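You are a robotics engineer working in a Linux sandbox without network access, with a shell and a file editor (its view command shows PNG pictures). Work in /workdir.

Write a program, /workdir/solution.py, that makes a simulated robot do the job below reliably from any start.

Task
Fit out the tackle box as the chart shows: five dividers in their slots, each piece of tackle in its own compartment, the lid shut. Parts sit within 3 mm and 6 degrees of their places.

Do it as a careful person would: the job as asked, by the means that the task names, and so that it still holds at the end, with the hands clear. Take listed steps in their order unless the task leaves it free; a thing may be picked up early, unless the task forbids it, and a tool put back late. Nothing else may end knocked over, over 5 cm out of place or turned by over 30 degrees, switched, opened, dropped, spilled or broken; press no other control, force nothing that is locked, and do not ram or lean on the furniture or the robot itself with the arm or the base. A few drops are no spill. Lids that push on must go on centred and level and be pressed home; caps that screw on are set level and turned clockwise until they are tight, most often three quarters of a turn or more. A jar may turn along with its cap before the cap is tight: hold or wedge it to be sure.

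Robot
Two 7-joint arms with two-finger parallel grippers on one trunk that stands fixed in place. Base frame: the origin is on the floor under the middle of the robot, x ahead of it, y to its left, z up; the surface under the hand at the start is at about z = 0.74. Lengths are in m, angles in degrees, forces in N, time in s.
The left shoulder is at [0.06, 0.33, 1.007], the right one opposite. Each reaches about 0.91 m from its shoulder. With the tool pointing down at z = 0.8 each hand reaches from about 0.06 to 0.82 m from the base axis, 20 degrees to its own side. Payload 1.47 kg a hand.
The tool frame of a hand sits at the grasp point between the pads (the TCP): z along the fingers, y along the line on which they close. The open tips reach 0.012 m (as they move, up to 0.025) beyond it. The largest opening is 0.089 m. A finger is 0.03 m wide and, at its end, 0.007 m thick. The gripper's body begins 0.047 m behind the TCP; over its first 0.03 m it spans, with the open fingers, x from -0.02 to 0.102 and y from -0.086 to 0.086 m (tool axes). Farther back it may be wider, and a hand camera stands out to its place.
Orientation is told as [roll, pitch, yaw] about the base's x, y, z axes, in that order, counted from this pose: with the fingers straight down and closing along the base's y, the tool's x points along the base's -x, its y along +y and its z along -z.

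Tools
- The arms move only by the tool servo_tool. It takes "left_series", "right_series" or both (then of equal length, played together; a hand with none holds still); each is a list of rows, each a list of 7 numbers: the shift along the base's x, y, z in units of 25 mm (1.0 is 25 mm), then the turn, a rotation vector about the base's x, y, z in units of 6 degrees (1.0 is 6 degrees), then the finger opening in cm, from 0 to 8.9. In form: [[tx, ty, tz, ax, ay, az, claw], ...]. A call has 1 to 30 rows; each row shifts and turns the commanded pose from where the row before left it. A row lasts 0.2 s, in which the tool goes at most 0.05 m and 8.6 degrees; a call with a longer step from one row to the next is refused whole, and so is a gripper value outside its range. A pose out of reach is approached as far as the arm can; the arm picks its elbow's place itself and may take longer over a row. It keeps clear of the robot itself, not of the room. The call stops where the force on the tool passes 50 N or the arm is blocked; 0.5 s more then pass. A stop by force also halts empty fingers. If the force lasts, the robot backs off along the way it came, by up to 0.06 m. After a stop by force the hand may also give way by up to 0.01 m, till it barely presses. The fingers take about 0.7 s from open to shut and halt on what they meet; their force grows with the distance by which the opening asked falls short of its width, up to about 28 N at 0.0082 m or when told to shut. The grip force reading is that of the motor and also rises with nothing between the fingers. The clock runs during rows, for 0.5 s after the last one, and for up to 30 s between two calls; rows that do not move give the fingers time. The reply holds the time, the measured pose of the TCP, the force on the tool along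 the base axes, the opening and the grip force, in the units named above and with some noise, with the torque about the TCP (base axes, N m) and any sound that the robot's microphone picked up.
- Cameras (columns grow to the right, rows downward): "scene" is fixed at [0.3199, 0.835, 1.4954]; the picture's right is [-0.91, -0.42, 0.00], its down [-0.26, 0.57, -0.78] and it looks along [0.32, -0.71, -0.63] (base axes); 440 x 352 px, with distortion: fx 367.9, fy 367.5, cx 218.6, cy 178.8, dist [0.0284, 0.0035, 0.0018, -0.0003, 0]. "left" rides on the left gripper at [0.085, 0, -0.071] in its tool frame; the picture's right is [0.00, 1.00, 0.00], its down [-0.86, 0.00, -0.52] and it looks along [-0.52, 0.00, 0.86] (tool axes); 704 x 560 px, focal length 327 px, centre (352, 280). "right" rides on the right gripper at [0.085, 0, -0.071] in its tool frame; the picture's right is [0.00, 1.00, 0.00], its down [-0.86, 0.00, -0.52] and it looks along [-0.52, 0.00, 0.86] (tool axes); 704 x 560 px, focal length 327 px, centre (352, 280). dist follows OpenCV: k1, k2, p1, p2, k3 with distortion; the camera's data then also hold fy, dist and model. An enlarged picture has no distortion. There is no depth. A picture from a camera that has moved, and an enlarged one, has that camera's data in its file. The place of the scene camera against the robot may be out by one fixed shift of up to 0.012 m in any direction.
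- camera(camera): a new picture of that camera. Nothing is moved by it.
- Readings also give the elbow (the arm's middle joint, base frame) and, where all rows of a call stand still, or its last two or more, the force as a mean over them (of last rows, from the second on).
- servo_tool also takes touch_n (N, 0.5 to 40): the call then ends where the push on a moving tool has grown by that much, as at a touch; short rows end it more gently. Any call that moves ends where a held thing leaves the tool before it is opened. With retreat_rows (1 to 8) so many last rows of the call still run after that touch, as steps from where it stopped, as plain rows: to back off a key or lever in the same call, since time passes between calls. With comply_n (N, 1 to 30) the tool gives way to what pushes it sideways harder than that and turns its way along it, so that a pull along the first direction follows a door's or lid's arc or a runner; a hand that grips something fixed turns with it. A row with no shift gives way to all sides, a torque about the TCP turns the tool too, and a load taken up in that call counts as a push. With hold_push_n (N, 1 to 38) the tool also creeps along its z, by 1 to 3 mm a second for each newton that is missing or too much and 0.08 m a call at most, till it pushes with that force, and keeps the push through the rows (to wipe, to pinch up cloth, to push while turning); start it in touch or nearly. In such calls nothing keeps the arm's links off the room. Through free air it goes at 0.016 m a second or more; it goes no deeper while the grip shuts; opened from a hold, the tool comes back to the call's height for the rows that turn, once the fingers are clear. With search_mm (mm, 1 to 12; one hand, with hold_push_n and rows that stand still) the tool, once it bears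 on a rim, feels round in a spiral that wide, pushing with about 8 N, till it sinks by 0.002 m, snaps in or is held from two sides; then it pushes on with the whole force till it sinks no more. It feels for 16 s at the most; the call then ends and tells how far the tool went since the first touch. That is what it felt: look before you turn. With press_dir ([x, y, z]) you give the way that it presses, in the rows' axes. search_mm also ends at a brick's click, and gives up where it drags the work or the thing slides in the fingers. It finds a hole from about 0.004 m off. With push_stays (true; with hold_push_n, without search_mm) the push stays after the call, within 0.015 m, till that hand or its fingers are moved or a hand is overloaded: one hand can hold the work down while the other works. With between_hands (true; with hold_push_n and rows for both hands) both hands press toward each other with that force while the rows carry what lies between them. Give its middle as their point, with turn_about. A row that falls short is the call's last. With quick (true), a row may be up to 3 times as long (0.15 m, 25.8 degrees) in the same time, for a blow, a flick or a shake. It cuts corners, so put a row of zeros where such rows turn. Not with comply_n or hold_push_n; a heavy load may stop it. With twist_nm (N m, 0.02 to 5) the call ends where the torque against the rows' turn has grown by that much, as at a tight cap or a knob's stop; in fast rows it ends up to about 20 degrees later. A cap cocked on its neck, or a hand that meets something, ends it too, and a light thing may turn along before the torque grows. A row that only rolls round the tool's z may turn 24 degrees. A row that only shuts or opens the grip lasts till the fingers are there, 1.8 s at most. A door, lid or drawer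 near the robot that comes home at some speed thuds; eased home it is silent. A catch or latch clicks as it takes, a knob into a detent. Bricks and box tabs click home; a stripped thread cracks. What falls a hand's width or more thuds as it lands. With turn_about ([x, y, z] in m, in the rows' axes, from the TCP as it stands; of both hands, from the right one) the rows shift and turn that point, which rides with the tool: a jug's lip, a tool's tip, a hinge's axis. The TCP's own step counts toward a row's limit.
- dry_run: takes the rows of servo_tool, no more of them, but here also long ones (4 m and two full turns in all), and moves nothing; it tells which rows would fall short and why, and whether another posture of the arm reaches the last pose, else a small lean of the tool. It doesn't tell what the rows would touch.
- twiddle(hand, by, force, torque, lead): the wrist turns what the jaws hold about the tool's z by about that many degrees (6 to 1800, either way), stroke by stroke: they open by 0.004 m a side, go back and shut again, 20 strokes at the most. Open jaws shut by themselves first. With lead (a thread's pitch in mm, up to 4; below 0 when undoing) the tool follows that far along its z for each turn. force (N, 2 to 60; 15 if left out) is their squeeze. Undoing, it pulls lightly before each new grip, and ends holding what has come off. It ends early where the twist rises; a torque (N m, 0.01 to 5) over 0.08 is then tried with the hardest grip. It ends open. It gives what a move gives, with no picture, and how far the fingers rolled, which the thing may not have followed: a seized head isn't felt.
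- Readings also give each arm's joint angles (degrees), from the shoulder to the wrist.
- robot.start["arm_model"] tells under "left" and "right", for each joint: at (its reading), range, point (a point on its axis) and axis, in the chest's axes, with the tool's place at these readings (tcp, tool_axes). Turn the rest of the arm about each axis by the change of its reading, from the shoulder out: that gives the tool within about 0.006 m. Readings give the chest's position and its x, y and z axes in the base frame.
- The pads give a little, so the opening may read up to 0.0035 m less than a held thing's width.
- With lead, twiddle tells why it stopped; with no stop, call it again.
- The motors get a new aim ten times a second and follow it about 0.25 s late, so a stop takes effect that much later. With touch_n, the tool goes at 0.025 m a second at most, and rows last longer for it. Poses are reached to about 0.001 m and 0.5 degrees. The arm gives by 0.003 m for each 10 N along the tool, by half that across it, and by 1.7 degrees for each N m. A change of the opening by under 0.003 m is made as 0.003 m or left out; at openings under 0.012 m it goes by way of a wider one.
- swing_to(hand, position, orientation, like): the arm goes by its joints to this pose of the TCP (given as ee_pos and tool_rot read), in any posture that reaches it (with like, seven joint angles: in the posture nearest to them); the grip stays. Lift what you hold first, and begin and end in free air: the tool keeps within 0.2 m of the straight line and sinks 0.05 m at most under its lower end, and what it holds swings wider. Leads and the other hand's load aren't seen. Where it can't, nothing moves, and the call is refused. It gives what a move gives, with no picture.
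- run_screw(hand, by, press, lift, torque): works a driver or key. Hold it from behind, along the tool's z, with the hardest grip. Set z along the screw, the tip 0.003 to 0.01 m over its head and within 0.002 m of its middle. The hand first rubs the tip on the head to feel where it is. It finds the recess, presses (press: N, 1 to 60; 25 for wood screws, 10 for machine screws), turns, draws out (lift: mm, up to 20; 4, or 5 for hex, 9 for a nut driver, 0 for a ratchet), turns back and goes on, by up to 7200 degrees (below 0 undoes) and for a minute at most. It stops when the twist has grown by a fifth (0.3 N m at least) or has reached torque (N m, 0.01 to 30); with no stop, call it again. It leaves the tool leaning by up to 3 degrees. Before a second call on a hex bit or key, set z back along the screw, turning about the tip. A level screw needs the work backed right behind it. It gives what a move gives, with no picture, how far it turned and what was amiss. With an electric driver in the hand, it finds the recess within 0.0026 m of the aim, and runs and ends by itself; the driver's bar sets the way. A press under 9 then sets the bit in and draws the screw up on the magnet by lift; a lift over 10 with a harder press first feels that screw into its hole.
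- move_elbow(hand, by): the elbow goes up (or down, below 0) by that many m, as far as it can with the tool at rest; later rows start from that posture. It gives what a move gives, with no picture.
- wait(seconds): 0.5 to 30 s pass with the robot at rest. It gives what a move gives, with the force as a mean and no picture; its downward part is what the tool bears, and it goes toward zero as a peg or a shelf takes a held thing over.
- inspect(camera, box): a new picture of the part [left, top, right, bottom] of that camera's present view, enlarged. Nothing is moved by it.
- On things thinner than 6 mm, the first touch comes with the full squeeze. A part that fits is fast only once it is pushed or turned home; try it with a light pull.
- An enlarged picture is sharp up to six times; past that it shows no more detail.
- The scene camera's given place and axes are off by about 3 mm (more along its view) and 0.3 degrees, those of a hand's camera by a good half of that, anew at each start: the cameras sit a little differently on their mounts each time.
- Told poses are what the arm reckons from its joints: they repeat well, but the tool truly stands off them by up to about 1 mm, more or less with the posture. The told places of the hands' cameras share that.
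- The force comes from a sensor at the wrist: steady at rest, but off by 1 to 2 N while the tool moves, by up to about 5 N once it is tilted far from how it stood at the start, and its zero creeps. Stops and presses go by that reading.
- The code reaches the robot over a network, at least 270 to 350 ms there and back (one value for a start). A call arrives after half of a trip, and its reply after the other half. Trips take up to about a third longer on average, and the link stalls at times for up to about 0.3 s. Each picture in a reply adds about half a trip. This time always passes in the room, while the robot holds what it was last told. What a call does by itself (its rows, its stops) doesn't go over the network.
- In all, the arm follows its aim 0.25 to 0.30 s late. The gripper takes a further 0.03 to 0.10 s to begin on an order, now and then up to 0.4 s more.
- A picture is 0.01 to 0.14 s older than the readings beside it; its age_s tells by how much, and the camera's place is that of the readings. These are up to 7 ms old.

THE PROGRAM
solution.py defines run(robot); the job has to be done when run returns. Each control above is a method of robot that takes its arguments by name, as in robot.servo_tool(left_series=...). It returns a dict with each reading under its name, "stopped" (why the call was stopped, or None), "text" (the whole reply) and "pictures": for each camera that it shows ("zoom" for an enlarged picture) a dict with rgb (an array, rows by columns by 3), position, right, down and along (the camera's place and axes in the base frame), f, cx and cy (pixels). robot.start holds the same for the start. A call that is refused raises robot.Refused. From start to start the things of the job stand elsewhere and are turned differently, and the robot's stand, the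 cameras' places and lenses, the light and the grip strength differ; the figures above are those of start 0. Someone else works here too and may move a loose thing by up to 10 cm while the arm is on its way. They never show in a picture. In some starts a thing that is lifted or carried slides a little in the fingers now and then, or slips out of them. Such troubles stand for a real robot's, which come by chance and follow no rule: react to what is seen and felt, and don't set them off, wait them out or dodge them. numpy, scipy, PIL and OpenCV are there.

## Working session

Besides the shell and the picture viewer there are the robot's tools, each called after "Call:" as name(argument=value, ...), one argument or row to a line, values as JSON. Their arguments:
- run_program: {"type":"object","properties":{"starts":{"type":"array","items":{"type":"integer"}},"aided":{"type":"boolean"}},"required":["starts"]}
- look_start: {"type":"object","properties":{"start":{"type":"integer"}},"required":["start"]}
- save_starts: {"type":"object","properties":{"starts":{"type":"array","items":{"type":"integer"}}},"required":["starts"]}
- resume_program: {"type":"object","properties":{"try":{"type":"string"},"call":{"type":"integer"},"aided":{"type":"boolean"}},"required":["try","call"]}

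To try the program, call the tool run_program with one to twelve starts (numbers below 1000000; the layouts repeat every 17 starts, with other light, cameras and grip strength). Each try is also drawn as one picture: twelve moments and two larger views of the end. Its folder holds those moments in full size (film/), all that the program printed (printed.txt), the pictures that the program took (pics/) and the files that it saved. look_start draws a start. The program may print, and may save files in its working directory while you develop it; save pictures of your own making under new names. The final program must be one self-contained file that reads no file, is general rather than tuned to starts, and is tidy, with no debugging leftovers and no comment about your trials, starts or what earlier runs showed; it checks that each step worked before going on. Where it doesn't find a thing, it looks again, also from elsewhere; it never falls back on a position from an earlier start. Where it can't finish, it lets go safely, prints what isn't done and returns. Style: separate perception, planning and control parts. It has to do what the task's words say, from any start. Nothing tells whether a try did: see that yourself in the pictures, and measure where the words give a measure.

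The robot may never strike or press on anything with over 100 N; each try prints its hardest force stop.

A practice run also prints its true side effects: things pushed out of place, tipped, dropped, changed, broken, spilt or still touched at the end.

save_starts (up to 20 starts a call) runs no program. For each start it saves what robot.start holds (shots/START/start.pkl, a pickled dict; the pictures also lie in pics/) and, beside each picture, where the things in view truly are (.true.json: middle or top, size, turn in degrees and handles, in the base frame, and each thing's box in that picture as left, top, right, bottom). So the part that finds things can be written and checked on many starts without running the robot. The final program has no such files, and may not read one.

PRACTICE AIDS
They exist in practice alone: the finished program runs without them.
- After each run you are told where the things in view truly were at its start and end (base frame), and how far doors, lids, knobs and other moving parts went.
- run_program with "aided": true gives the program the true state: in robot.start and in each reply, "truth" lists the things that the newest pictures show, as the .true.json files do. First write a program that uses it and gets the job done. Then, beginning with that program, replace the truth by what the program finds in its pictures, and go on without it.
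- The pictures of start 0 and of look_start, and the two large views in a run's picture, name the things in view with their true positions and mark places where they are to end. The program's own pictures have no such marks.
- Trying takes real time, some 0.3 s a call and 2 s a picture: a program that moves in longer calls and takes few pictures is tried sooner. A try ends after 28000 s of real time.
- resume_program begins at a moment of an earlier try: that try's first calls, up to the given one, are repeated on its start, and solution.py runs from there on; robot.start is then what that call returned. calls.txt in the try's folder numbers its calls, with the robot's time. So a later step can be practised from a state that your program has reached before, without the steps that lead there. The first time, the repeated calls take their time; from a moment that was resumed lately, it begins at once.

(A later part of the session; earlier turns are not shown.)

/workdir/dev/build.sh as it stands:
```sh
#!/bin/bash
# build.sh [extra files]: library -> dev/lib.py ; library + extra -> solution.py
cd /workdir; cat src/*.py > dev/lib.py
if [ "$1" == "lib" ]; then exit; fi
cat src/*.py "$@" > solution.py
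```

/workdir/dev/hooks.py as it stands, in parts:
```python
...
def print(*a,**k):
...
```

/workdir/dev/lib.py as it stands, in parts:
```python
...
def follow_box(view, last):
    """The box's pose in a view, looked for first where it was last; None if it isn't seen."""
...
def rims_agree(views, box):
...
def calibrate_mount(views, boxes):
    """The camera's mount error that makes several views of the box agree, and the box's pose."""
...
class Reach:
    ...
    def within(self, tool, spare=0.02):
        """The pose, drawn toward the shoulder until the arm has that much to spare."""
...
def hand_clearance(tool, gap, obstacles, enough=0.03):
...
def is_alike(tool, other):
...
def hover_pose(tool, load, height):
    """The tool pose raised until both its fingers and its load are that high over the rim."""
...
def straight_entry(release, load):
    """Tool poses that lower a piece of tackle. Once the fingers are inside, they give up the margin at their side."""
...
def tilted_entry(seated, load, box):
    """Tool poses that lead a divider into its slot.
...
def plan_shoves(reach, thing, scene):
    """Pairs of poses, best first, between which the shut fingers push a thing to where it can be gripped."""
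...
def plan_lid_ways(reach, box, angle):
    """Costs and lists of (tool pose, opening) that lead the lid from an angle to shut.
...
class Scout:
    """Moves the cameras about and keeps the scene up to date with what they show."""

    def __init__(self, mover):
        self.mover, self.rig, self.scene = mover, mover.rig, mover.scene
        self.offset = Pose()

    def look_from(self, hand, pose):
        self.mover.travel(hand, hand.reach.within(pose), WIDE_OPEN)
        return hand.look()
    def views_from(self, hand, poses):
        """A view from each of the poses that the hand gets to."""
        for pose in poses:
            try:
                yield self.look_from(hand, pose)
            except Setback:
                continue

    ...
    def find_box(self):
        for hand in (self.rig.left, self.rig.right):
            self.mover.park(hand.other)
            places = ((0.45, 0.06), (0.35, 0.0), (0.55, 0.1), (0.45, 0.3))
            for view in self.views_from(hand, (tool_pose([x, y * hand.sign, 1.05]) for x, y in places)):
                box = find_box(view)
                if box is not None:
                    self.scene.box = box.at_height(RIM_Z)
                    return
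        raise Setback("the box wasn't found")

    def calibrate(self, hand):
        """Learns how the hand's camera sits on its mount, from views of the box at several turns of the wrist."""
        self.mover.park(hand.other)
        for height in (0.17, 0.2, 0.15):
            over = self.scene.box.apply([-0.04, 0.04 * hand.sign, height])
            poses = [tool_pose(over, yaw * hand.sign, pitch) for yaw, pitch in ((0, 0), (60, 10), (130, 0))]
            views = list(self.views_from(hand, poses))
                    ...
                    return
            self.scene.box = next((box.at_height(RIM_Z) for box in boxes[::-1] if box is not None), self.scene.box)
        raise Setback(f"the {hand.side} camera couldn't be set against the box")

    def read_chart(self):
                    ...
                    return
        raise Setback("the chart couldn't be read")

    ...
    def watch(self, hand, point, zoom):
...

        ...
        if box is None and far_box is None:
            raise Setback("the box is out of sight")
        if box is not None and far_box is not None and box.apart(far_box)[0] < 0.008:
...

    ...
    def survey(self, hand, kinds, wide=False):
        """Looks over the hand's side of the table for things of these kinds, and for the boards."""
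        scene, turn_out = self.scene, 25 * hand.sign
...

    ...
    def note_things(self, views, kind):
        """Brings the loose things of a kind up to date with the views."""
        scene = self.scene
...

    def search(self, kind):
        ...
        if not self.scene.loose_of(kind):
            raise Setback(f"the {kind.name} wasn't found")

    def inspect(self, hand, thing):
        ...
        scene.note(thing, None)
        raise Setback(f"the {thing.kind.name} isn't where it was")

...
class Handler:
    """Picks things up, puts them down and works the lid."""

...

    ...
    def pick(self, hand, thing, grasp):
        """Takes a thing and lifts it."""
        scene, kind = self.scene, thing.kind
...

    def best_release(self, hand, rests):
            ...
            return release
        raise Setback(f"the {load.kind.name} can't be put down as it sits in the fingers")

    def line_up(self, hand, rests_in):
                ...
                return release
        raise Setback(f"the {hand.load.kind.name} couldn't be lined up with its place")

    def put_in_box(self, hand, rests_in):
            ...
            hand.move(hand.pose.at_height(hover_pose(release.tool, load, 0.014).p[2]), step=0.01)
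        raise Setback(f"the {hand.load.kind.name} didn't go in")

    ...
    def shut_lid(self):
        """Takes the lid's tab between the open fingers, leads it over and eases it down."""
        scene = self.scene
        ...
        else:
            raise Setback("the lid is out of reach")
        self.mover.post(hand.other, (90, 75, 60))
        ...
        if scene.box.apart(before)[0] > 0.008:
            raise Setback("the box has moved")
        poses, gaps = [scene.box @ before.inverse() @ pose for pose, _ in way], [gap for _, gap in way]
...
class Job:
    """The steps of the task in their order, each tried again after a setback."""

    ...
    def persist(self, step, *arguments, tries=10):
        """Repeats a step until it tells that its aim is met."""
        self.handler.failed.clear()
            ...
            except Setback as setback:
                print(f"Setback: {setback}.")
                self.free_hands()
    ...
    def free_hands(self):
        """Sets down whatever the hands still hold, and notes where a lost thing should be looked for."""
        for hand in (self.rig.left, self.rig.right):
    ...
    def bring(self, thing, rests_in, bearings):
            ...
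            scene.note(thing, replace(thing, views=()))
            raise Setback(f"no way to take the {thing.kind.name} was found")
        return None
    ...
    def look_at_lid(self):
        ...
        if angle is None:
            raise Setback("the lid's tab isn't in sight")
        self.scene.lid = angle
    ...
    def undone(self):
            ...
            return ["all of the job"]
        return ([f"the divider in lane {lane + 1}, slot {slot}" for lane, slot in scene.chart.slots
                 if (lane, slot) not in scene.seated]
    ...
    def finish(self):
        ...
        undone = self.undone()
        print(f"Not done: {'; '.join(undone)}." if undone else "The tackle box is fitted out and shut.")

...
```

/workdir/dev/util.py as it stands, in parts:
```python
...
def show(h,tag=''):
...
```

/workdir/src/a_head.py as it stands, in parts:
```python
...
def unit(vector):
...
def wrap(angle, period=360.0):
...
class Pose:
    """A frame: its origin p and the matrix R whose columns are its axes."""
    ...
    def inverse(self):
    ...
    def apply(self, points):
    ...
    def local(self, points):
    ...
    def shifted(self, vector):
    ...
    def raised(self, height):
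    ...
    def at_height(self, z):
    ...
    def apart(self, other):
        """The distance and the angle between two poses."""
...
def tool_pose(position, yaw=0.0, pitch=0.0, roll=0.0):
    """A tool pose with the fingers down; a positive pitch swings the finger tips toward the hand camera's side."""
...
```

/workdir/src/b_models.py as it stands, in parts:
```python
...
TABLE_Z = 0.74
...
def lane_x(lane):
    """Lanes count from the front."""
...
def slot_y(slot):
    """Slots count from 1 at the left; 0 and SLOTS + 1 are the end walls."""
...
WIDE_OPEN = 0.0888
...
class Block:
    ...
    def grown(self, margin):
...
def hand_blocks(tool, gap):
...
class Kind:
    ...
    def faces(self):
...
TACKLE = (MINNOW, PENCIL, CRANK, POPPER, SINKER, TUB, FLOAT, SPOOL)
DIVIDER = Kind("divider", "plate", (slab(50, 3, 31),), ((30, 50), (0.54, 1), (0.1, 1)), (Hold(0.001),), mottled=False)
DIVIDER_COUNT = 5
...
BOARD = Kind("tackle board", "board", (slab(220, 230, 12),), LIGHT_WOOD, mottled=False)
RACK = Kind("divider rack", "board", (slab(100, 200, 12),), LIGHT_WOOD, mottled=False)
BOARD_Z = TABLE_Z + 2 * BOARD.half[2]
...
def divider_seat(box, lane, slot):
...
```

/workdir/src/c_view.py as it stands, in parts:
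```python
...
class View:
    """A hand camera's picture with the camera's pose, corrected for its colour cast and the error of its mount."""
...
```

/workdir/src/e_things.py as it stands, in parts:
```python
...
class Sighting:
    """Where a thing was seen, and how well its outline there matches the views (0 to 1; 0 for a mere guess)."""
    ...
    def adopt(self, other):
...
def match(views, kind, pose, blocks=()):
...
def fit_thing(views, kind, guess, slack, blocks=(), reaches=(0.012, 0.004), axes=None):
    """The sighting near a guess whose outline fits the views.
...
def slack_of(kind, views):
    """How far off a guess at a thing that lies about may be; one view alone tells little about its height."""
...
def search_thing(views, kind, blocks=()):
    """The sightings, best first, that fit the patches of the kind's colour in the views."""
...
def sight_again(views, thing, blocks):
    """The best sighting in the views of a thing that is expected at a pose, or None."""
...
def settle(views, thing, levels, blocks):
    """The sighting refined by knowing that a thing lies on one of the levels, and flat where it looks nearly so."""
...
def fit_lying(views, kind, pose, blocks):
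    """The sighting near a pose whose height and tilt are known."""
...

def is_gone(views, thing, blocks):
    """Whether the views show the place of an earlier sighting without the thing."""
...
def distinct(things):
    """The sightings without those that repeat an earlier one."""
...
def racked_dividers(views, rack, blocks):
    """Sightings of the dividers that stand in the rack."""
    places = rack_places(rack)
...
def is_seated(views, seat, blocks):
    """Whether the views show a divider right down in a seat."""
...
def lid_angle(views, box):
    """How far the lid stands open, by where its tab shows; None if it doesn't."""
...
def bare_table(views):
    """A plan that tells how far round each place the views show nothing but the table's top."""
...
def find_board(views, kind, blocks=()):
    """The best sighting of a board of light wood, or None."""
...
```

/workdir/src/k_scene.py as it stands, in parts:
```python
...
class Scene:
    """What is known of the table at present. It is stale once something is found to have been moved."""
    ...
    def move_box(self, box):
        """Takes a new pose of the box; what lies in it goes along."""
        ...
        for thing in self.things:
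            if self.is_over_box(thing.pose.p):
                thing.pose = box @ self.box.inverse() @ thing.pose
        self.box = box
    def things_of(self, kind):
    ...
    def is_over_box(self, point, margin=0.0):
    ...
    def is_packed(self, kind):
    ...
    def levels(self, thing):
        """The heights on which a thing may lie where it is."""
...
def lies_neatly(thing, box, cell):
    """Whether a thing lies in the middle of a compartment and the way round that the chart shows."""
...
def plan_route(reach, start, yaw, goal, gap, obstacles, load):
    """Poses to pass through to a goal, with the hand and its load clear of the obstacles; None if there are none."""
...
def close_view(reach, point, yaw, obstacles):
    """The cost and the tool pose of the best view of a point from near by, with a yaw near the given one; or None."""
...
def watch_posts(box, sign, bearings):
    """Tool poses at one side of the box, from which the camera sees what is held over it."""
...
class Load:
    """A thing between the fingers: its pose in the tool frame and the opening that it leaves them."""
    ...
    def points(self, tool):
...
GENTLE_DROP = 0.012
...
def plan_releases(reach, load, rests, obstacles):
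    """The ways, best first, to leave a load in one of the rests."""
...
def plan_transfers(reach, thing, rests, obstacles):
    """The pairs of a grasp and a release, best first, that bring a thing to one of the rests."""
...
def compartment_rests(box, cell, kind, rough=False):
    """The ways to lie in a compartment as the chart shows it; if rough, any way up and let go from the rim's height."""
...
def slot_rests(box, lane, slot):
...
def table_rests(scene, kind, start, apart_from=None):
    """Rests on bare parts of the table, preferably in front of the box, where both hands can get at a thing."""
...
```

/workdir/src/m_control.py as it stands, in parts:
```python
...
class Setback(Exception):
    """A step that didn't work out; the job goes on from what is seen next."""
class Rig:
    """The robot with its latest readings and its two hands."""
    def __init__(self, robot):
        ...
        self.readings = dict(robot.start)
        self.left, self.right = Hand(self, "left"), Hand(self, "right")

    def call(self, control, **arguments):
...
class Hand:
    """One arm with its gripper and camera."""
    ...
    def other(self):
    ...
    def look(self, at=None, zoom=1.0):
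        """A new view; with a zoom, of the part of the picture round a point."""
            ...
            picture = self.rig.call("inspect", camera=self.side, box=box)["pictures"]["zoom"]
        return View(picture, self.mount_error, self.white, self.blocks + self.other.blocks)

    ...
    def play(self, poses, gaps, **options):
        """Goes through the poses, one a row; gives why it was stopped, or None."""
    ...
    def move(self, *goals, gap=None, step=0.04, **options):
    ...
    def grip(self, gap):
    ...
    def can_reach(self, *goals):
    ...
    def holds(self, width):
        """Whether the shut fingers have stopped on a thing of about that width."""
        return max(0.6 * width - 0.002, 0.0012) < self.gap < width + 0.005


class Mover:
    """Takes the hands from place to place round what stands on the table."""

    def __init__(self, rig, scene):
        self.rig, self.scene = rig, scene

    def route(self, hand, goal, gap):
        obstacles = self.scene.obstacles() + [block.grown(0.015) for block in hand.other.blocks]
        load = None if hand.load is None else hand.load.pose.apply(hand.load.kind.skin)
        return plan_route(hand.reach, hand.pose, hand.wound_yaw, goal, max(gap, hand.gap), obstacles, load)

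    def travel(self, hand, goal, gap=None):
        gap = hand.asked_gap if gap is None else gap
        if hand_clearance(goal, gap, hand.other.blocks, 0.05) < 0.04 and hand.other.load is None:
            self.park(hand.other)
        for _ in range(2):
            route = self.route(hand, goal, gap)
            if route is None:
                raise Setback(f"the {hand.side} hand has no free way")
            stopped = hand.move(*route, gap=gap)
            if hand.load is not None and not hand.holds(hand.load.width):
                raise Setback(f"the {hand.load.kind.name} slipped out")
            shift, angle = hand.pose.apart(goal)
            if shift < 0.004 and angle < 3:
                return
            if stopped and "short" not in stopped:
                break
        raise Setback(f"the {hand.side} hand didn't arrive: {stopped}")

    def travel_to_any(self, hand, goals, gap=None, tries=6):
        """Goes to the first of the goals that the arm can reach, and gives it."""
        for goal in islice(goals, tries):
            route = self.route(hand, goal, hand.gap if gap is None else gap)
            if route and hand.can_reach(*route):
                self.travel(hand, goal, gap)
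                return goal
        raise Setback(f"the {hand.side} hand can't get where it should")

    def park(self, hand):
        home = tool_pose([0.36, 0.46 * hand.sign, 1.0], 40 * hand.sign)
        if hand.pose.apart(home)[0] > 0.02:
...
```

```bash
cd /workdir && python - <<'EOF'
p='src/m_control.py'; s=open(p).read()
s=s.replace("return View(picture, self.mount_error,","return View(picture, self.side, self.mount_error,")
s=s.replace('''        self.left, self.right = Hand(self, "left"), Hand(self, "right")
''','''        self.hands = self.left, self.right = Hand(self, "left"), Hand(self, "right")
''')
a=s.index('class Mover')
s=s[:a]+'''class Mover:
    """Takes the hands from place to place round what stands on the table."""

    def __init__(self, rig, scene):
        self.rig, self.scene = rig, scene

    def route(self, hand, goal, gap):
        obstacles = self.scene.obstacles() + [block.grown(0.015) for block in hand.other.blocks]
        return plan_route(hand.reach, hand.pose, hand.wound_yaw, goal, max(gap, hand.gap), obstacles, hand.load)

    def travel(self, hand, goal, gap=None):
        gap = hand.asked_gap if gap is None else gap
        self.make_room(hand, goal)
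        for _ in range(2):
            route = self.route(hand, goal, gap)
            stopped = hand.move(*route, gap=gap) if route else "it has no free way"
            hand.check_load()
            shift, angle = hand.pose.apart(goal)
            if shift < 0.004 and angle < 3:
                return
            if hand.other.load is None and not self.is_parked(hand.other):
                self.park(hand.other)
        raise Setback(f"the {hand.side} hand didn't arrive: {stopped}")

    def travel_to_any(self, hand, goals, gap):
        """Goes to the first of the goals that the arm can reach, and gives its number."""
        for number, goal in enumerate(goals):
            self.make_room(hand, goal)
            route = self.route(hand, goal, gap)
            if route and hand.can_reach(*route):
                self.travel(hand, goal, gap)
                return number
        raise Setback(f"the {hand.side} hand can't get where it should")

    @staticmethod
    def is_in_the_way(other, hand, goal):
        """Whether the other hand, at a pose, would hinder a hand at its goal."""
        return (hand.sign * (other.p[1] - goal.p[1]) > -0.08
                or hand_clearance(goal, WIDE_OPEN, hand_blocks(other, WIDE_OPEN), 0.06) < 0.05)

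    def make_room(self, hand, goal):
        if hand.other.load is None and self.is_in_the_way(hand.other.pose, hand, goal):
            self.park(hand.other)

    @staticmethod
    def home(hand):
        return tool_pose([0.36, 0.46 * hand.sign, 1.0], 40 * hand.sign)

    def is_parked(self, hand):
        return hand.pose.apart(self.home(hand))[0] < 0.02

    def park(self, hand):
        if not self.is_parked(hand):
            route = self.route(hand, self.home(hand), hand.asked_gap) or [hand.pose.raised(0.1), self.home(hand)]
            hand.move(*route)

    def post(self, hand, bearings):
        """Brings a hand to where its camera watches the box."""
        posts = watch_posts(self.scene.box, hand.sign, bearings)
        if all(hand.pose.apart(post)[0] > 0.04 for post in posts):
            self.travel_to_any(hand, posts, WIDE_OPEN)

    def stand_by(self, hand, goal, bearings):
        """Has the other hand watch the box, or park if it would hinder this hand's way to a goal there."""
        posts = watch_posts(self.scene.box, hand.other.sign, bearings)
        if posts and not self.is_in_the_way(posts[0], hand, goal):
            self.post(hand.other, bearings)
        else:
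            self.park(hand.other)

'''
s=s.replace('''        return max(0.6 * width - 0.002, 0.0012) < self.gap < width + 0.005
''','''        return max(0.6 * width - 0.002, 0.0012) < self.gap < width + 0.006

    def check_load(self):
        if self.load is not None and not self.holds(self.load.width):
            raise Setback(f"the {self.load.kind.name} slipped out")
''')
open(p,'w').write(s)
EOF
cat > src/n_scout.py <<'EOF'

class Scout:
    """Moves the cameras about and keeps the scene up to date with what they show."""

    def __init__(self, mover):
        self.mover, self.rig, self.scene = mover, mover.rig, mover.scene
        self.offset = Pose()

    def views_from(self, hand, poses):
        """A view from each of the poses that the hand gets to."""
        for pose in poses:
            try:
                self.mover.travel(hand, hand.reach.within(pose), WIDE_OPEN)
            except Setback:
                continue
            yield hand.look()

    def close_views(self, hand, where, apart_from=None):
        """Views from near by of the point that where() gives, each from another side than the one before."""
        scene, taken = self.scene, []
        while True:
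            point, obstacles = where(), scene.obstacles(apart_from)
            options = [(view[0] + abs(wrap(yaw - hand.wound_yaw)) / 60 + 3 * (yaw in taken), yaw, view[1])
                       for yaw in range(0, 360, 45) if not taken or abs(wrap(yaw - taken[-1])) > 80
                       for view in [close_view(hand.reach, point, yaw, obstacles)] if view]
            options.sort(key=lambda option: option[0])
            taken.append(options[self.mover.travel_to_any(hand, [option[2] for option in options], WIDE_OPEN)][1])
            yield self.check_box(hand)[0] if scene.is_over_box(point, 0.06) else hand.look()

    def hands_for(self, point):
        """The hands, the one that is better placed for a point first."""
        return sorted(self.rig.hands, key=lambda hand: np.linalg.norm(point - hand.reach.shoulder)
                      + 0.4 * min(np.linalg.norm(point - hand.pose.p), 0.4))

    # ---- Box and chart

    def find_box(self):
        for hand in self.rig.hands:
            self.mover.park(hand.other)
            places = ((0.45, 0.06), (0.35, 0.0), (0.55, 0.1), (0.45, 0.3))
            for view in self.views_from(hand, (tool_pose([x, y * hand.sign, 1.05]) for x, y in places)):
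                box = find_box(view)
                if box is not None:
                    self.scene.move_box(box)
                    return
        raise Setback("the box wasn't found")

    def calibrate(self, hand):
        """Learns how the hand's camera sits on its mount, from views of the box at several turns of the wrist."""
        self.mover.park(hand.other)
        for height in (0.17, 0.2, 0.15):
            over = self.scene.box.apply([-0.04, 0.04 * hand.sign, height])
            poses = [tool_pose(over, yaw * hand.sign, pitch) for yaw, pitch in ((0, 0), (60, 10), (130, 0))]
            views = list(self.views_from(hand, poses))
            boxes = [follow_box(view, self.scene.box) for view in views]
            if len(views) == len(poses) and all(box is not None and box.apart(boxes[0])[0] < 0.015 for box in boxes):
                error, box = calibrate_mount(views, boxes)
                if rims_agree(views, box):
                    hand.mount_error = error
                    self.scene.move_box(box)
                    return
            self.scene.move_box(next((box for box in boxes[::-1] if box is not None), self.scene.box))
        raise Setback(f"the {hand.side} camera couldn't be set against the box")

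    def read_chart(self):
        x, y = self.scene.box.p[:2]
        for hand in self.rig.hands:
            poses = (tool_pose([max(x - back, 0.38), y + aside * hand.sign, 1.02], yaw * hand.sign, pitch)
                     for back, aside, yaw, pitch in ((0.1, 0.29, 5, -40), (0.15, 0.36, -8, -32), (0.05, 0.24, 18, -45),
                                                     (0.1, 0.29, 40, -40), (0.15, 0.1, -10, -40)))
            for view in self.views_from(hand, poses):
                self.scene.chart = read_chart(view)
                if self.scene.chart:
                    return
        raise Setback("the chart couldn't be read")

    def check_box(self, hand):
        """Takes the box's pose from a view of this hand, as it stands; gives the view and that pose, if it shows."""
        view = hand.look()
        box = follow_box(view, self.scene.box)
        if box is not None:
            self.scene.move_box(box)
        return view, box

    def watch(self, hand, point=None, zoom=1.0):
        """Views of the box, or of a point over it, from a hand and from its partner, in terms of the first one's arm.

        The arms reckon their places slightly differently; the box, which both cameras see, ties them together.
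        """
        far_view, far_box = self.check_box(hand.other)
        view, box = self.check_box(hand)
        if box is None and far_box is None:
            raise Setback("the box is out of sight")
        if box is not None and far_box is not None and box.apart(far_box)[0] < 0.008:
            offset = box @ far_box.inverse()
            self.offset = offset if hand is self.rig.left else offset.inverse()
        offset = self.offset if hand is self.rig.left else self.offset.inverse()
        if box is None:
            self.scene.move_box(offset @ far_box)
        if point is not None:
            far_view = hand.other.look(point, zoom)
        far_view.camera = offset @ far_view.camera
        return [far_view, view]

    def views_of_box(self, place):
        """Two close views of a place, given in the box's frame, taken while the box stood still."""
        scene = self.scene
        for hand in self.hands_for(scene.box.apply(place)):
            views, box = [], scene.box
            try:
                for view in islice(self.close_views(hand, lambda: scene.box.apply(place)), 4):
                    views, box = [*(views if scene.box.apart(box)[0] < 0.005 else []), view], scene.box
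                    if len(views) == 2:
                        return views
            except Setback:
                continue
        raise Setback("the box couldn't be looked into")

    def check_slot(self, slot, views=None):
        """Notes whether a divider sits in a slot, from the views if they show it, else from close ones."""
        scene = self.scene
        scene.seated.discard(slot)
        if (views and is_seated(views, divider_seat(scene.box, *slot), scene.screens())
                or is_seated(self.views_of_box([lane_x(slot[0]), slot_y(slot[1]), 0.0]),
                             divider_seat(scene.box, *slot), scene.screens())):
            scene.seated.add(slot)
            scene.things = [thing for thing in scene.things if not scene.is_seated(thing)]

    def review_box(self):
        """Goes over all that should be in the box, and looks closer at whatever isn't plainly there."""
        scene = self.scene
        views, box = self.views_of_box([0, 0, 0.02]), scene.box
        doubted = [thing for thing in scene.things if scene.is_over_box(thing.pose.p)
                   and not is_still_there(views, thing, scene.screens(thing))]
        for slot in scene.chart.slots:
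            self.check_slot(slot, views if scene.box.apart(box)[0] < 0.004 else None)
        for thing in doubted:
            if thing in scene.things:
                self.inspect(thing)

    def look_at_lid(self):
        for hand in self.rig.hands:
            self.mover.post(hand, (60, 72, 50, 85, 90, 75))
        views = [self.check_box(hand)[0] for hand in self.rig.hands]
        angle = lid_angle(views, self.scene.box)
        if angle is None:
            raise Setback("the lid's tab isn't in sight")
        self.scene.lid = angle

    # ---- Loose things

    def survey(self, hand, kinds, wide=False):
        """Looks over the hand's side of the table for things of these kinds, and for the boards."""
        scene, turn_out = self.scene, 25 * hand.sign
        places = [(0.36, 0.14, 0), (0.36, 0.40, 0), (0.6, 0.40, 0), (0.58, 0.2, 0), (0.62, 0.28, -15)]
        if wide:
            places = [(0.3, 0.02, 0), (0.5, 0.0, 0), (0.6, 0.12, -20), (0.45, 0.28, 0), (0.66, 0.42, -15),
                      (0.45, 0.55, 0), (0.28, 0.3, 10)]
            turn_out = 60 * hand.sign
        views = list(self.views_from(hand, (tool_pose([x, y * hand.sign, 1.0], turn_out * (1 - abs(pitch) / 20), pitch)
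                                            for x, y, pitch in places)))
        if not views:
            raise Setback(f"the {hand.side} hand couldn't look over the table")
        for name, kind in (("board", BOARD), ("rack", RACK)):
            found = find_board(views, kind, scene.screens())
            if found:
                setattr(scene, name, found.pose)
        scene.bare[hand.side] = bare_table(views)
        for kind in kinds:
            self.note_things(views, kind)

    def note_things(self, views, kind):
        """Brings the loose things of a kind up to date with the views."""
        scene = self.scene
        found = [replace(thing, views=()) for thing in search_thing(views, kind, scene.screens())]
        if kind is DIVIDER and scene.rack:
            found = [replace(thing, views=thing.views[-1:])
                     for thing in racked_dividers(views, scene.rack, scene.screens())] + found
        found = [thing for thing in found if thing.match > 0.55 and not scene.is_seated(thing)]
        known = [thing for thing in scene.things_of(kind) if not is_gone(views, thing, scene.screens())]
        count = DIVIDER_COUNT - len(scene.seated) if kind is DIVIDER else 1
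        scene.things = [thing for thing in scene.things if thing.kind is not kind] + distinct(found + known)[:count]

    def find(self, kind):
        """A close sighting of the next thing of a kind, looked for over ever more of the table."""
        scene = self.scene
        hands = self.rig.hands if kind is DIVIDER else self.rig.hands[::-1]
        if scene.stale:
            self.survey(hands[0], [kind] if kind is DIVIDER else [one for one in TACKLE if not scene.is_packed(one)])
            scene.stale = False
        for hand, wide in product(hands, (False, True)):
            if not scene.things_of(kind):
                self.survey(hand, [kind], wide)
        if not scene.things_of(kind):
            raise Setback(f"the {kind.name} wasn't found")
        thing = min(scene.things_of(kind), key=lambda one: (one.match > 0, one.pose.apart(scene.box)[0]))
        if not thing.views:
            self.inspect(thing)
        return thing

    def inspect(self, thing):
        """Sights a thing closely from two sides; forgets it where it isn't to be seen."""
        for hand in self.hands_for(thing.pose.p):
            try:
                if self.sight_closely(hand, thing):
                    return
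                break
            except Setback:
                continue
        self.scene.things.remove(thing)
        raise Setback(f"the {thing.kind.name} isn't where it was")

    def sight_closely(self, hand, thing):
        scene, views, box = self.scene, [], self.scene.box
        for view in islice(self.close_views(hand, lambda: thing.pose.p, thing), 4):
            views, box = [*(views[-1:] if scene.box.apart(box)[0] < 0.005 else []), view], scene.box
            seen = sight_again(views, thing, scene.screens(thing))
            if seen is None and len(views) > 1:
                views = views[-1:]
                seen = sight_again(views, thing, scene.screens(thing))
            if seen is None:
                continue
            shift = seen.pose.apart(thing.pose)[0]
            scene.stale |= thing.match > 0 and shift > 0.025
            if len(views) > 1 and shift < 0.04:
                self.refine_boards(views)
                thing.adopt(settle(views, seen, scene.levels(seen), scene.screens(thing)))
                return True
            thing.pose = seen.pose
        return False

    def refine_boards(self, views):
        for name, kind in (("board", BOARD), ("rack", RACK)):
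            pose = getattr(self.scene, name)
            if pose is not None and any(view.faces(pose.p, 0.0) for view in views):
                seen = fit_thing(views, kind, pose, np.array([3, 3, 0.1, 0.1, 0.1, 1]), self.scene.screens())
                if seen.match > 0.65:
                    setattr(self.scene, name, seen.pose)

    def confirm(self, hand, thing):
        """Refines a sighting by a view from where the hand stands; tells whether the thing is still just there."""
        view = self.check_box(hand)[0] if self.scene.is_over_box(thing.pose.p) else hand.look()
        screens = self.scene.screens(thing)
        if not is_still_there([view], thing, screens):
            thing.views = ()
            return False
        views = [earlier for earlier in thing.views[-2:] if earlier.side == hand.side]
        thing.adopt(fit_lying([*views, view], thing.kind, thing.pose, screens))
        return True

    def in_hand(self, hand):
        """Measures the box, and how the load sits between the fingers; tells whether the load showed clearly."""
        load, tool = hand.load, hand.pose
        views = self.watch(hand, (tool @ load.pose).p, 3.0 if load.kind is DIVIDER else 2.0)
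        seen = sight_held(views, load.kind, tool @ load.pose, tool.R, self.scene.screens())
        hand.load = Load(load.kind, tool.inverse() @ seen.pose, hand.gap)
        return seen.match > 0.5

EOF
cat > src/p_handle.py <<'EOF'

class Handler:
    """Picks things up, puts them down and works the lid."""

    def __init__(self, scout):
        self.scout, self.mover, self.rig, self.scene = scout, scout.mover, scout.rig, scout.scene
        self.failed = []

    def choose(self, thing, rests, bearings=()):
        """The best hand, grasp and release for bringing a thing to one of the rests, or None.

        Grasps like one that has failed are left out. With bearings, the other hand is sent to watch the box.
        """
        def plans(hand):
            unseen = all(view.side != hand.side for view in thing.views)
            for cost, (grasp, release) in plan_transfers(hand.reach, thing, rests, self.scene.obstacles(thing)):
                yield cost + 4 * unseen, hand, grasp, release

        refused = []
        for _, hand, grasp, release in islice(heapq.merge(*map(plans, self.rig.hands), key=lambda plan: plan[0]), 300):
            if any(is_alike(grasp.tool, tool) for tool in self.failed + refused):
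                continue
            self.mover.stand_by(hand, grasp.tool, bearings)
            if hand.can_reach(hand.reach.within(grasp.tool.raised(0.1)), grasp.tool, grasp.tool.raised(0.06),
                              release.tool.raised(0.05), release.tool):
                return hand, grasp, release
            refused.append(grasp.tool)
            if len(refused) > 15:
                break
        return None

    def pick(self, hand, thing, grasp):
        """Takes a thing and lifts it."""
        name, width = thing.kind.name, grasp.load.width
        self.mover.travel(hand, grasp.tool.shifted(-0.065 * grasp.way_in), max(grasp.opening, 0.05))
        planned = thing.pose
        if not self.scout.confirm(hand, thing):
            raise Setback(f"the {name} has moved")
        tool = thing.pose @ planned.inverse() @ grasp.tool
        hand.grip(grasp.opening)
        stopped = hand.move(tool.shifted(-0.03 * grasp.way_in), touch_n=12) or hand.move(tool, step=0.005, touch_n=6)
        blocked = stopped and hand.pose.apart(tool)[0] > 0.003
        if not blocked:
            hand.grip(0.0)
        if blocked or not hand.holds(width):
            hand.grip(grasp.opening)
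            hand.move(tool.shifted(-0.06 * grasp.way_in), step=0.02)
            thing.views = ()
            self.failed.append(grasp.tool)
            raise Setback(f"the fingers {'were blocked at' if blocked else 'missed'} the {name}")
        held = hand.pose.inverse() @ tool @ grasp.load.pose
        hand.load = Load(thing.kind, held.shifted([0, grasp.load.pose.p[1] - held.p[1], 0]), hand.gap)
        self.scene.things.remove(thing)
        hand.move(hand.pose.shifted(-0.015 * grasp.way_in), hand.pose.shifted(-0.055 * grasp.way_in), step=0.012)
        hand.check_load()

    def best_release(self, hand, rests, like=None):
        """The best release of the load into one of the rests; with like, the tool is turned about as in that one."""
        load = hand.load
        rests = [rest for rest in rests if like is None or (rest.pose @ load.pose.inverse()).apart(like.tool)[1] < 45]
        for _, release in plan_releases(hand.reach, load, rests, self.scene.obstacles()):
            return release
        raise Setback(f"the {load.kind.name} can't be put down as it sits in the fingers")

    def bring_to_box(self, hand, release):
        """Carries the load to over the front lane, and has the other hand check that the box is still there."""
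        hover, box = hover_pose(release.tool, hand.load, 0.024), self.scene.box
        depth = box.local(hover.p)[0] - lane_x(0)
        if depth > 0.03 and not self.scene.is_over_box(hand.pose.p):
            self.mover.travel(hand, hover.shifted(-depth * box.R[:, 0]))
            self.scout.check_box(hand.other)

    def line_up(self, hand, rests_in, release):
        """Holds the load over its place in the box until measuring both no longer changes the release."""
        release = self.best_release(hand, rests_in(self.scene.box), release)
        for _ in range(4):
            hover = hover_pose(release.tool, hand.load, 0.014)
            self.mover.travel(hand, hover)
            measured = self.scout.in_hand(hand)
            hand.check_load()
            release = self.best_release(hand, rests_in(self.scene.box), release)
            shift, angle = hover_pose(release.tool, hand.load, 0.014).apart(hover)
            if shift < 0.005 and angle < 4 and (measured or hand.load.kind is not DIVIDER):
                return release
        raise Setback(f"the {hand.load.kind.name} couldn't be lined up with its place")

    def put_in_box(self, hand, rests_in, release):
        """Lowers the load into its place in the box and lets go; where it catches, tries a little to either side."""
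        self.bring_to_box(hand, release)
        for aside in (0, 0, 0.001, -0.001):
            release, load = self.line_up(hand, rests_in, release), hand.load
            way = (tilted_entry(release.tool, load, self.scene.box) if load.kind is DIVIDER
                   else straight_entry(release, load))
            hand.move(*(pose.shifted(aside * self.scene.box.R[:, 0]) for pose in way), step=0.005, touch_n=6)
            hand.check_load()
            short = hand.pose.p[2] - release.tool.p[2]
            if short < 0.003 or (load.kind is not DIVIDER and release.drop + short < GENTLE_DROP):
                self.let_go(hand, load.opening, release.drop + short)
                return
            hand.move(hand.pose.at_height(hover_pose(release.tool, load, 0.014).p[2]), step=0.01)
        raise Setback(f"the {hand.load.kind.name} didn't go in")

    def put_on_table(self, hand, rests):
        release = self.best_release(hand, rests)
        self.mover.travel(hand, release.tool.raised(0.025))
        hand.move(release.tool.raised(-0.001 * (release.drop == 0)), step=0.005, touch_n=4)
        hand.check_load()
        self.let_go(hand, hand.load.width + 0.012, release.drop)

    def put_down_here(self, hand):
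        """Lowers the load straight down until it touches, and lets go."""
        tool = hand.pose
        hand.move(tool.raised(TABLE_Z - hand.load.points(tool)[:, 2].min()), step=0.005, touch_n=4)
        self.let_go(hand, hand.load.opening, 0.0)

    def let_go(self, hand, opening, drop):
        """Opens the fingers and lifts them clear; the load is expected to come to rest that much lower."""
        self.scene.things.append(Sighting(hand.load.kind, (hand.pose @ hand.load.pose).raised(-drop)))
        hand.load = None
        hand.grip(opening)
        hand.move(hand.pose.raised(0.01), hand.pose.raised(0.055), step=0.012)

    def shove(self, hand, thing):
        """Pushes a thing that can't be gripped where it lies a little way into the open; tells whether it did."""
        for start, end in islice(plan_shoves(hand.reach, thing, self.scene), 20):
            if any(is_alike(start, tool) for tool in self.failed):
                continue
            self.failed.append(start)
            self.mover.make_room(hand, start)
            if hand.can_reach(hand.reach.within(start.raised(0.1)), start, end):
                self.mover.travel(hand, start.raised(0.05), 0.0)
                thing.match, thing.views = 0.0, ()
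                if not hand.move(start, step=0.005, touch_n=5) or hand.pose.apart(start)[0] < 0.002:
                    hand.move(end, step=0.005, touch_n=8)
                back = hand.pose.shifted(0.002 * unit(start.p - end.p))
                hand.move(back, back.raised(0.05), step=0.012)
                return True
        return False

    def shut_lid(self):
        """Takes the lid's tab between the open fingers, leads it over and eases it down."""
        scene = self.scene
        options = [(cost, hand, way) for hand in self.rig.hands
                   for cost, way in plan_lid_ways(hand.reach, scene.box, scene.lid)]
        for _, hand, way in sorted(options, key=lambda option: option[0])[:12]:
            entry = way[0][0] @ Pose(np.array([0, 0, -0.05]))
            if hand.can_reach(hand.reach.within(entry.raised(0.03)), *(pose for pose, _ in way[::4]), way[-1][0]):
                break
        else:
            raise Setback("the lid is out of reach")
        self.mover.travel(hand, entry, way[0][1])
        before = scene.box
        self.scout.watch(hand)
        if scene.box.apart(before)[0] > 0.008:
            raise Setback("the box has moved")
        poses, gaps = [scene.box @ before.inverse() @ pose for pose, _ in way], [gap for _, gap in way]
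        stopped = hand.move(poses[0], step=0.006, touch_n=4) or hand.play(poses[1:], gaps[1:], touch_n=10)
        if stopped:
            hand.grip(hand.gap + 0.01)
        hand.move(hand.pose @ Pose(np.array([0, 0, -0.05])), step=0.01)

EOF
cat > src/q_job.py <<'EOF'

# ======================================================================================================================
# The job
# ======================================================================================================================

FACE_ON, ASLANT = (90, 75, 60), (60, 72, 50, 85)


class Job:
    """The steps of the task in their order, each tried again after a setback."""

    def __init__(self, robot):
        self.rig = Rig(robot)
        self.scene = Scene()
        self.mover = Mover(self.rig, self.scene)
        self.scout = Scout(self.mover)
        self.handler = Handler(self.scout)
        self.tried = Counter()

    def attempt(self, step, *arguments):
        """What a step gives, or None after a setback."""
        try:
            return step(*arguments)
        except (Setback, ValueError, cv2.error) as setback:
            print(f"Setback: {setback}.")
            return None

    def persist(self, step, *arguments, tries=14):
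        """Repeats a step until it tells that its aim is met."""
        self.handler.failed.clear()
        self.tried.clear()
        for _ in range(tries):
            if self.attempt(step, *arguments):
                return True
            self.free_hands()
            self.tried["step"] += 1
        return False

    def free_hands(self):
        """Sets down whatever the hands still hold, and notes where a lost thing should be looked for."""
        for hand in self.rig.hands:
            if hand.load is not None and hand.holds(hand.load.width):
                self.attempt(self.handler.put_on_table, hand, table_rests(self.scene, hand.load.kind, hand.pose.p))
            if hand.load is not None and hand.holds(hand.load.width):
                self.attempt(self.handler.put_down_here, hand)
            if hand.load is not None:
                self.scene.things.append(Sighting(hand.load.kind, (hand.pose @ hand.load.pose).at_height(BOARD_Z)))
                hand.load = None

    def get_ready(self):
        self.scout.find_box()
        self.scout.calibrate(self.rig.left)
        self.scout.read_chart()
        self.scout.survey(self.rig.left, [DIVIDER])
        self.scout.calibrate(self.rig.right)
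        self.scout.survey(self.rig.right, TACKLE)
        return True

    def place(self, thing, rests_in):
        """Brings a thing to one of its rests in the box and gives the hand that did it; None if there's no way."""
        bearings = FACE_ON if thing.kind is DIVIDER else ASLANT
        plan = self.handler.choose(thing, rests_in(self.scene.box), bearings)
        if plan is None:
            return None
        hand, grasp, release = plan
        self.handler.pick(hand, thing, grasp)
        self.mover.post(hand.other, bearings)
        self.handler.put_in_box(hand, rests_in, release)
        return hand

    def set_out(self, thing):
        """Moves a thing to where it lies better for the hands; tells whether there was a way."""
        plan = self.handler.choose(thing, table_rests(self.scene, thing.kind, thing.pose.p, thing))
        if plan is None:
            return False
        hand, grasp, release = plan
        self.tried["set out"] += 1
        self.handler.pick(hand, thing, grasp)
        self.handler.put_on_table(hand, [release.rest])
        return True

    def shove(self, thing):
        if not any(self.handler.shove(hand, thing) for hand in self.scout.hands_for(thing.pose.p)):
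            self.handler.failed.clear()
            thing.views = ()
            raise Setback(f"no way to take the {thing.kind.name} was found")

    def fit_divider(self, slot):
        if self.tried["entry"]:
            self.scout.check_slot(slot)
            self.tried["entry"] = 0
        if slot in self.scene.seated:
            return True
        thing = self.scout.find(DIVIDER)
        self.tried["entry"] = 1
        hand = self.place(thing, lambda box: slot_rests(box, *slot))
        if hand:
            hand.grip(WIDE_OPEN)
            self.scout.check_slot(slot, self.scout.watch(hand))
        self.tried["entry"] = 0
        if not hand and not self.set_out(thing):
            self.shove(thing)
        return slot in self.scene.seated

    def pack(self, kind, if_easy):
        """Takes a piece of tackle one step toward its compartment; if_easy leaves it where that needs a detour."""
        scene, cell = self.scene, self.scene.chart.compartments[kind]
        thing = self.scout.find(kind)
        packed = scene.is_packed(kind)
        if packed and (lies_neatly(thing, scene.box, cell) or self.tried["tidying"] == 2):
            return True
        self.tried["tidying"] += packed
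        if self.place(thing, lambda box: compartment_rests(box, cell, kind)):
            return False
        if packed or if_easy:
            return True
        if not (self.tried["set out"] < 4 and self.set_out(thing)
                or self.place(thing, lambda box: compartment_rests(box, cell, kind, rough=True))):
            self.shove(thing)
        return False

    def review(self):
        self.scout.review_box()
        return True

    def shut(self):
        self.scout.look_at_lid()
        if self.scene.lid > 2:
            self.handler.shut_lid()
            self.scout.look_at_lid()
        return self.scene.lid <= 2

    def do(self):
        scene = self.scene
        if not self.persist(self.get_ready, tries=3):
            return
        for _ in range(3):
            for slot in sorted(scene.chart.slots, key=lambda slot: -slot[1]):
                self.persist(self.fit_divider, slot)
            for if_easy, kind in product((True, False), TACKLE):
                if not scene.is_packed(kind):
                    self.persist(self.pack, kind, if_easy, tries=5 if if_easy else 14)
            self.persist(self.review, tries=2)
            if not self.missing():
                self.persist(self.shut, tries=5)
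                return

    def missing(self):
        """What isn't in its place in the box."""
        scene = self.scene
        if scene.chart is None:
            return ["the dividers", "the tackle"]
        return ([f"the divider in lane {lane + 1}, slot {slot}" for lane, slot in scene.chart.slots
                 if (lane, slot) not in scene.seated]
                + [f"the {kind.name}" for kind in TACKLE if not scene.is_packed(kind)])

    def finish(self):
        self.free_hands()
        for hand in self.rig.hands:
            self.attempt(self.mover.park, hand)
        undone = self.missing() + (["the lid"] if self.scene.lid > 2 else [])
        print(f"Not done: {'; '.join(undone)}." if undone else "The tackle box is fitted out and shut.")


def run(robot):
    job = Job(robot)
    try:
        job.do()
    finally:
        job.finish()
EOF
python - <<'EOF'
p='/workdir/src/e_things.py'; s=open(p).read()
a=s.index('def is_gone')
s=s[:a]+'''def is_still_there(views, thing, blocks):
    """Whether the views show a thing just where it was seen before."""
    now = fit_thing(views, thing.kind, thing.pose, slack_of(thing.kind, views[:1]), blocks, (0.006, 0.004))
    shift, angle = now.pose.apart(thing.pose)
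    return now.match > 0.45 and shift < 0.006 and (angle < 8 or thing.kind.form == "round")


def sight_held(views, kind, expected, axes, blocks):
    """The sighting of a thing between fingers that close along the y of the axes, along which it can't slide.

    Tackle is mostly hidden there; it counts as having slid only where that matches the views clearly better.
    """
    seen = fit_thing(views, kind, expected, np.array([8, 0.7, 8, 1.5, 10, 1.5]), blocks, (0.012, 0.005, 0.0025), axes)
    unmoved = Sighting(kind, expected, match(views, kind, expected, blocks))
    return seen if seen.match > max(0.5, 0 if kind is DIVIDER else unmoved.match + 0.06) else unmoved


'''+s[a:]
open(p,'w').write(s)
p='/workdir/src/k_scene.py'; s=open(p).read()
s=s.replace("            if self.is_over_box(thing.pose.p):\n                thing.pose","            if self.is_over_box(thing.pose.p):\n                thing.pose")
open(p,'w').write(s)
EOF
dev/build.sh lib; timeout 550 python dev/t_plan.py 2 0 1 3
```

```text
2 7s div 0,0,0,0,0 | min c4 10/0>-85/10 w13 d2 s0 | pen c9 90/9>95/9 w15 d8 s3 (4s) | cra c3 -90/0>-85/0 w20 d0 s3 | pop c1 -86/0>-85/0 w14 d0 s0 | sin c0 90/0>95/0 w18 d0 s0 | bea c8 90/0>95/0 w26 d10 s0 | flo c1 -154/0>95/0 w18 d0 s0 | lea c0 90/0>4/0 w42 d0 s0
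0 8s div 0,0,0,1,1 | min 4 | pen 12 | cra 4 | pop 16 | sin 0 | bea 8 | flo 9 | lea 0
1 8s div 0,0,0,0,0 | min 4 | pen 9 (4s) | cra 3 | pop 1 | sin 0 | bea 8 | flo 1 | lea 8
3 8s div  | min 9 | pen 12 (4s) | cra 3 | pop 1 | sin 0 | bea 8 | flo 1 | lea 5
```

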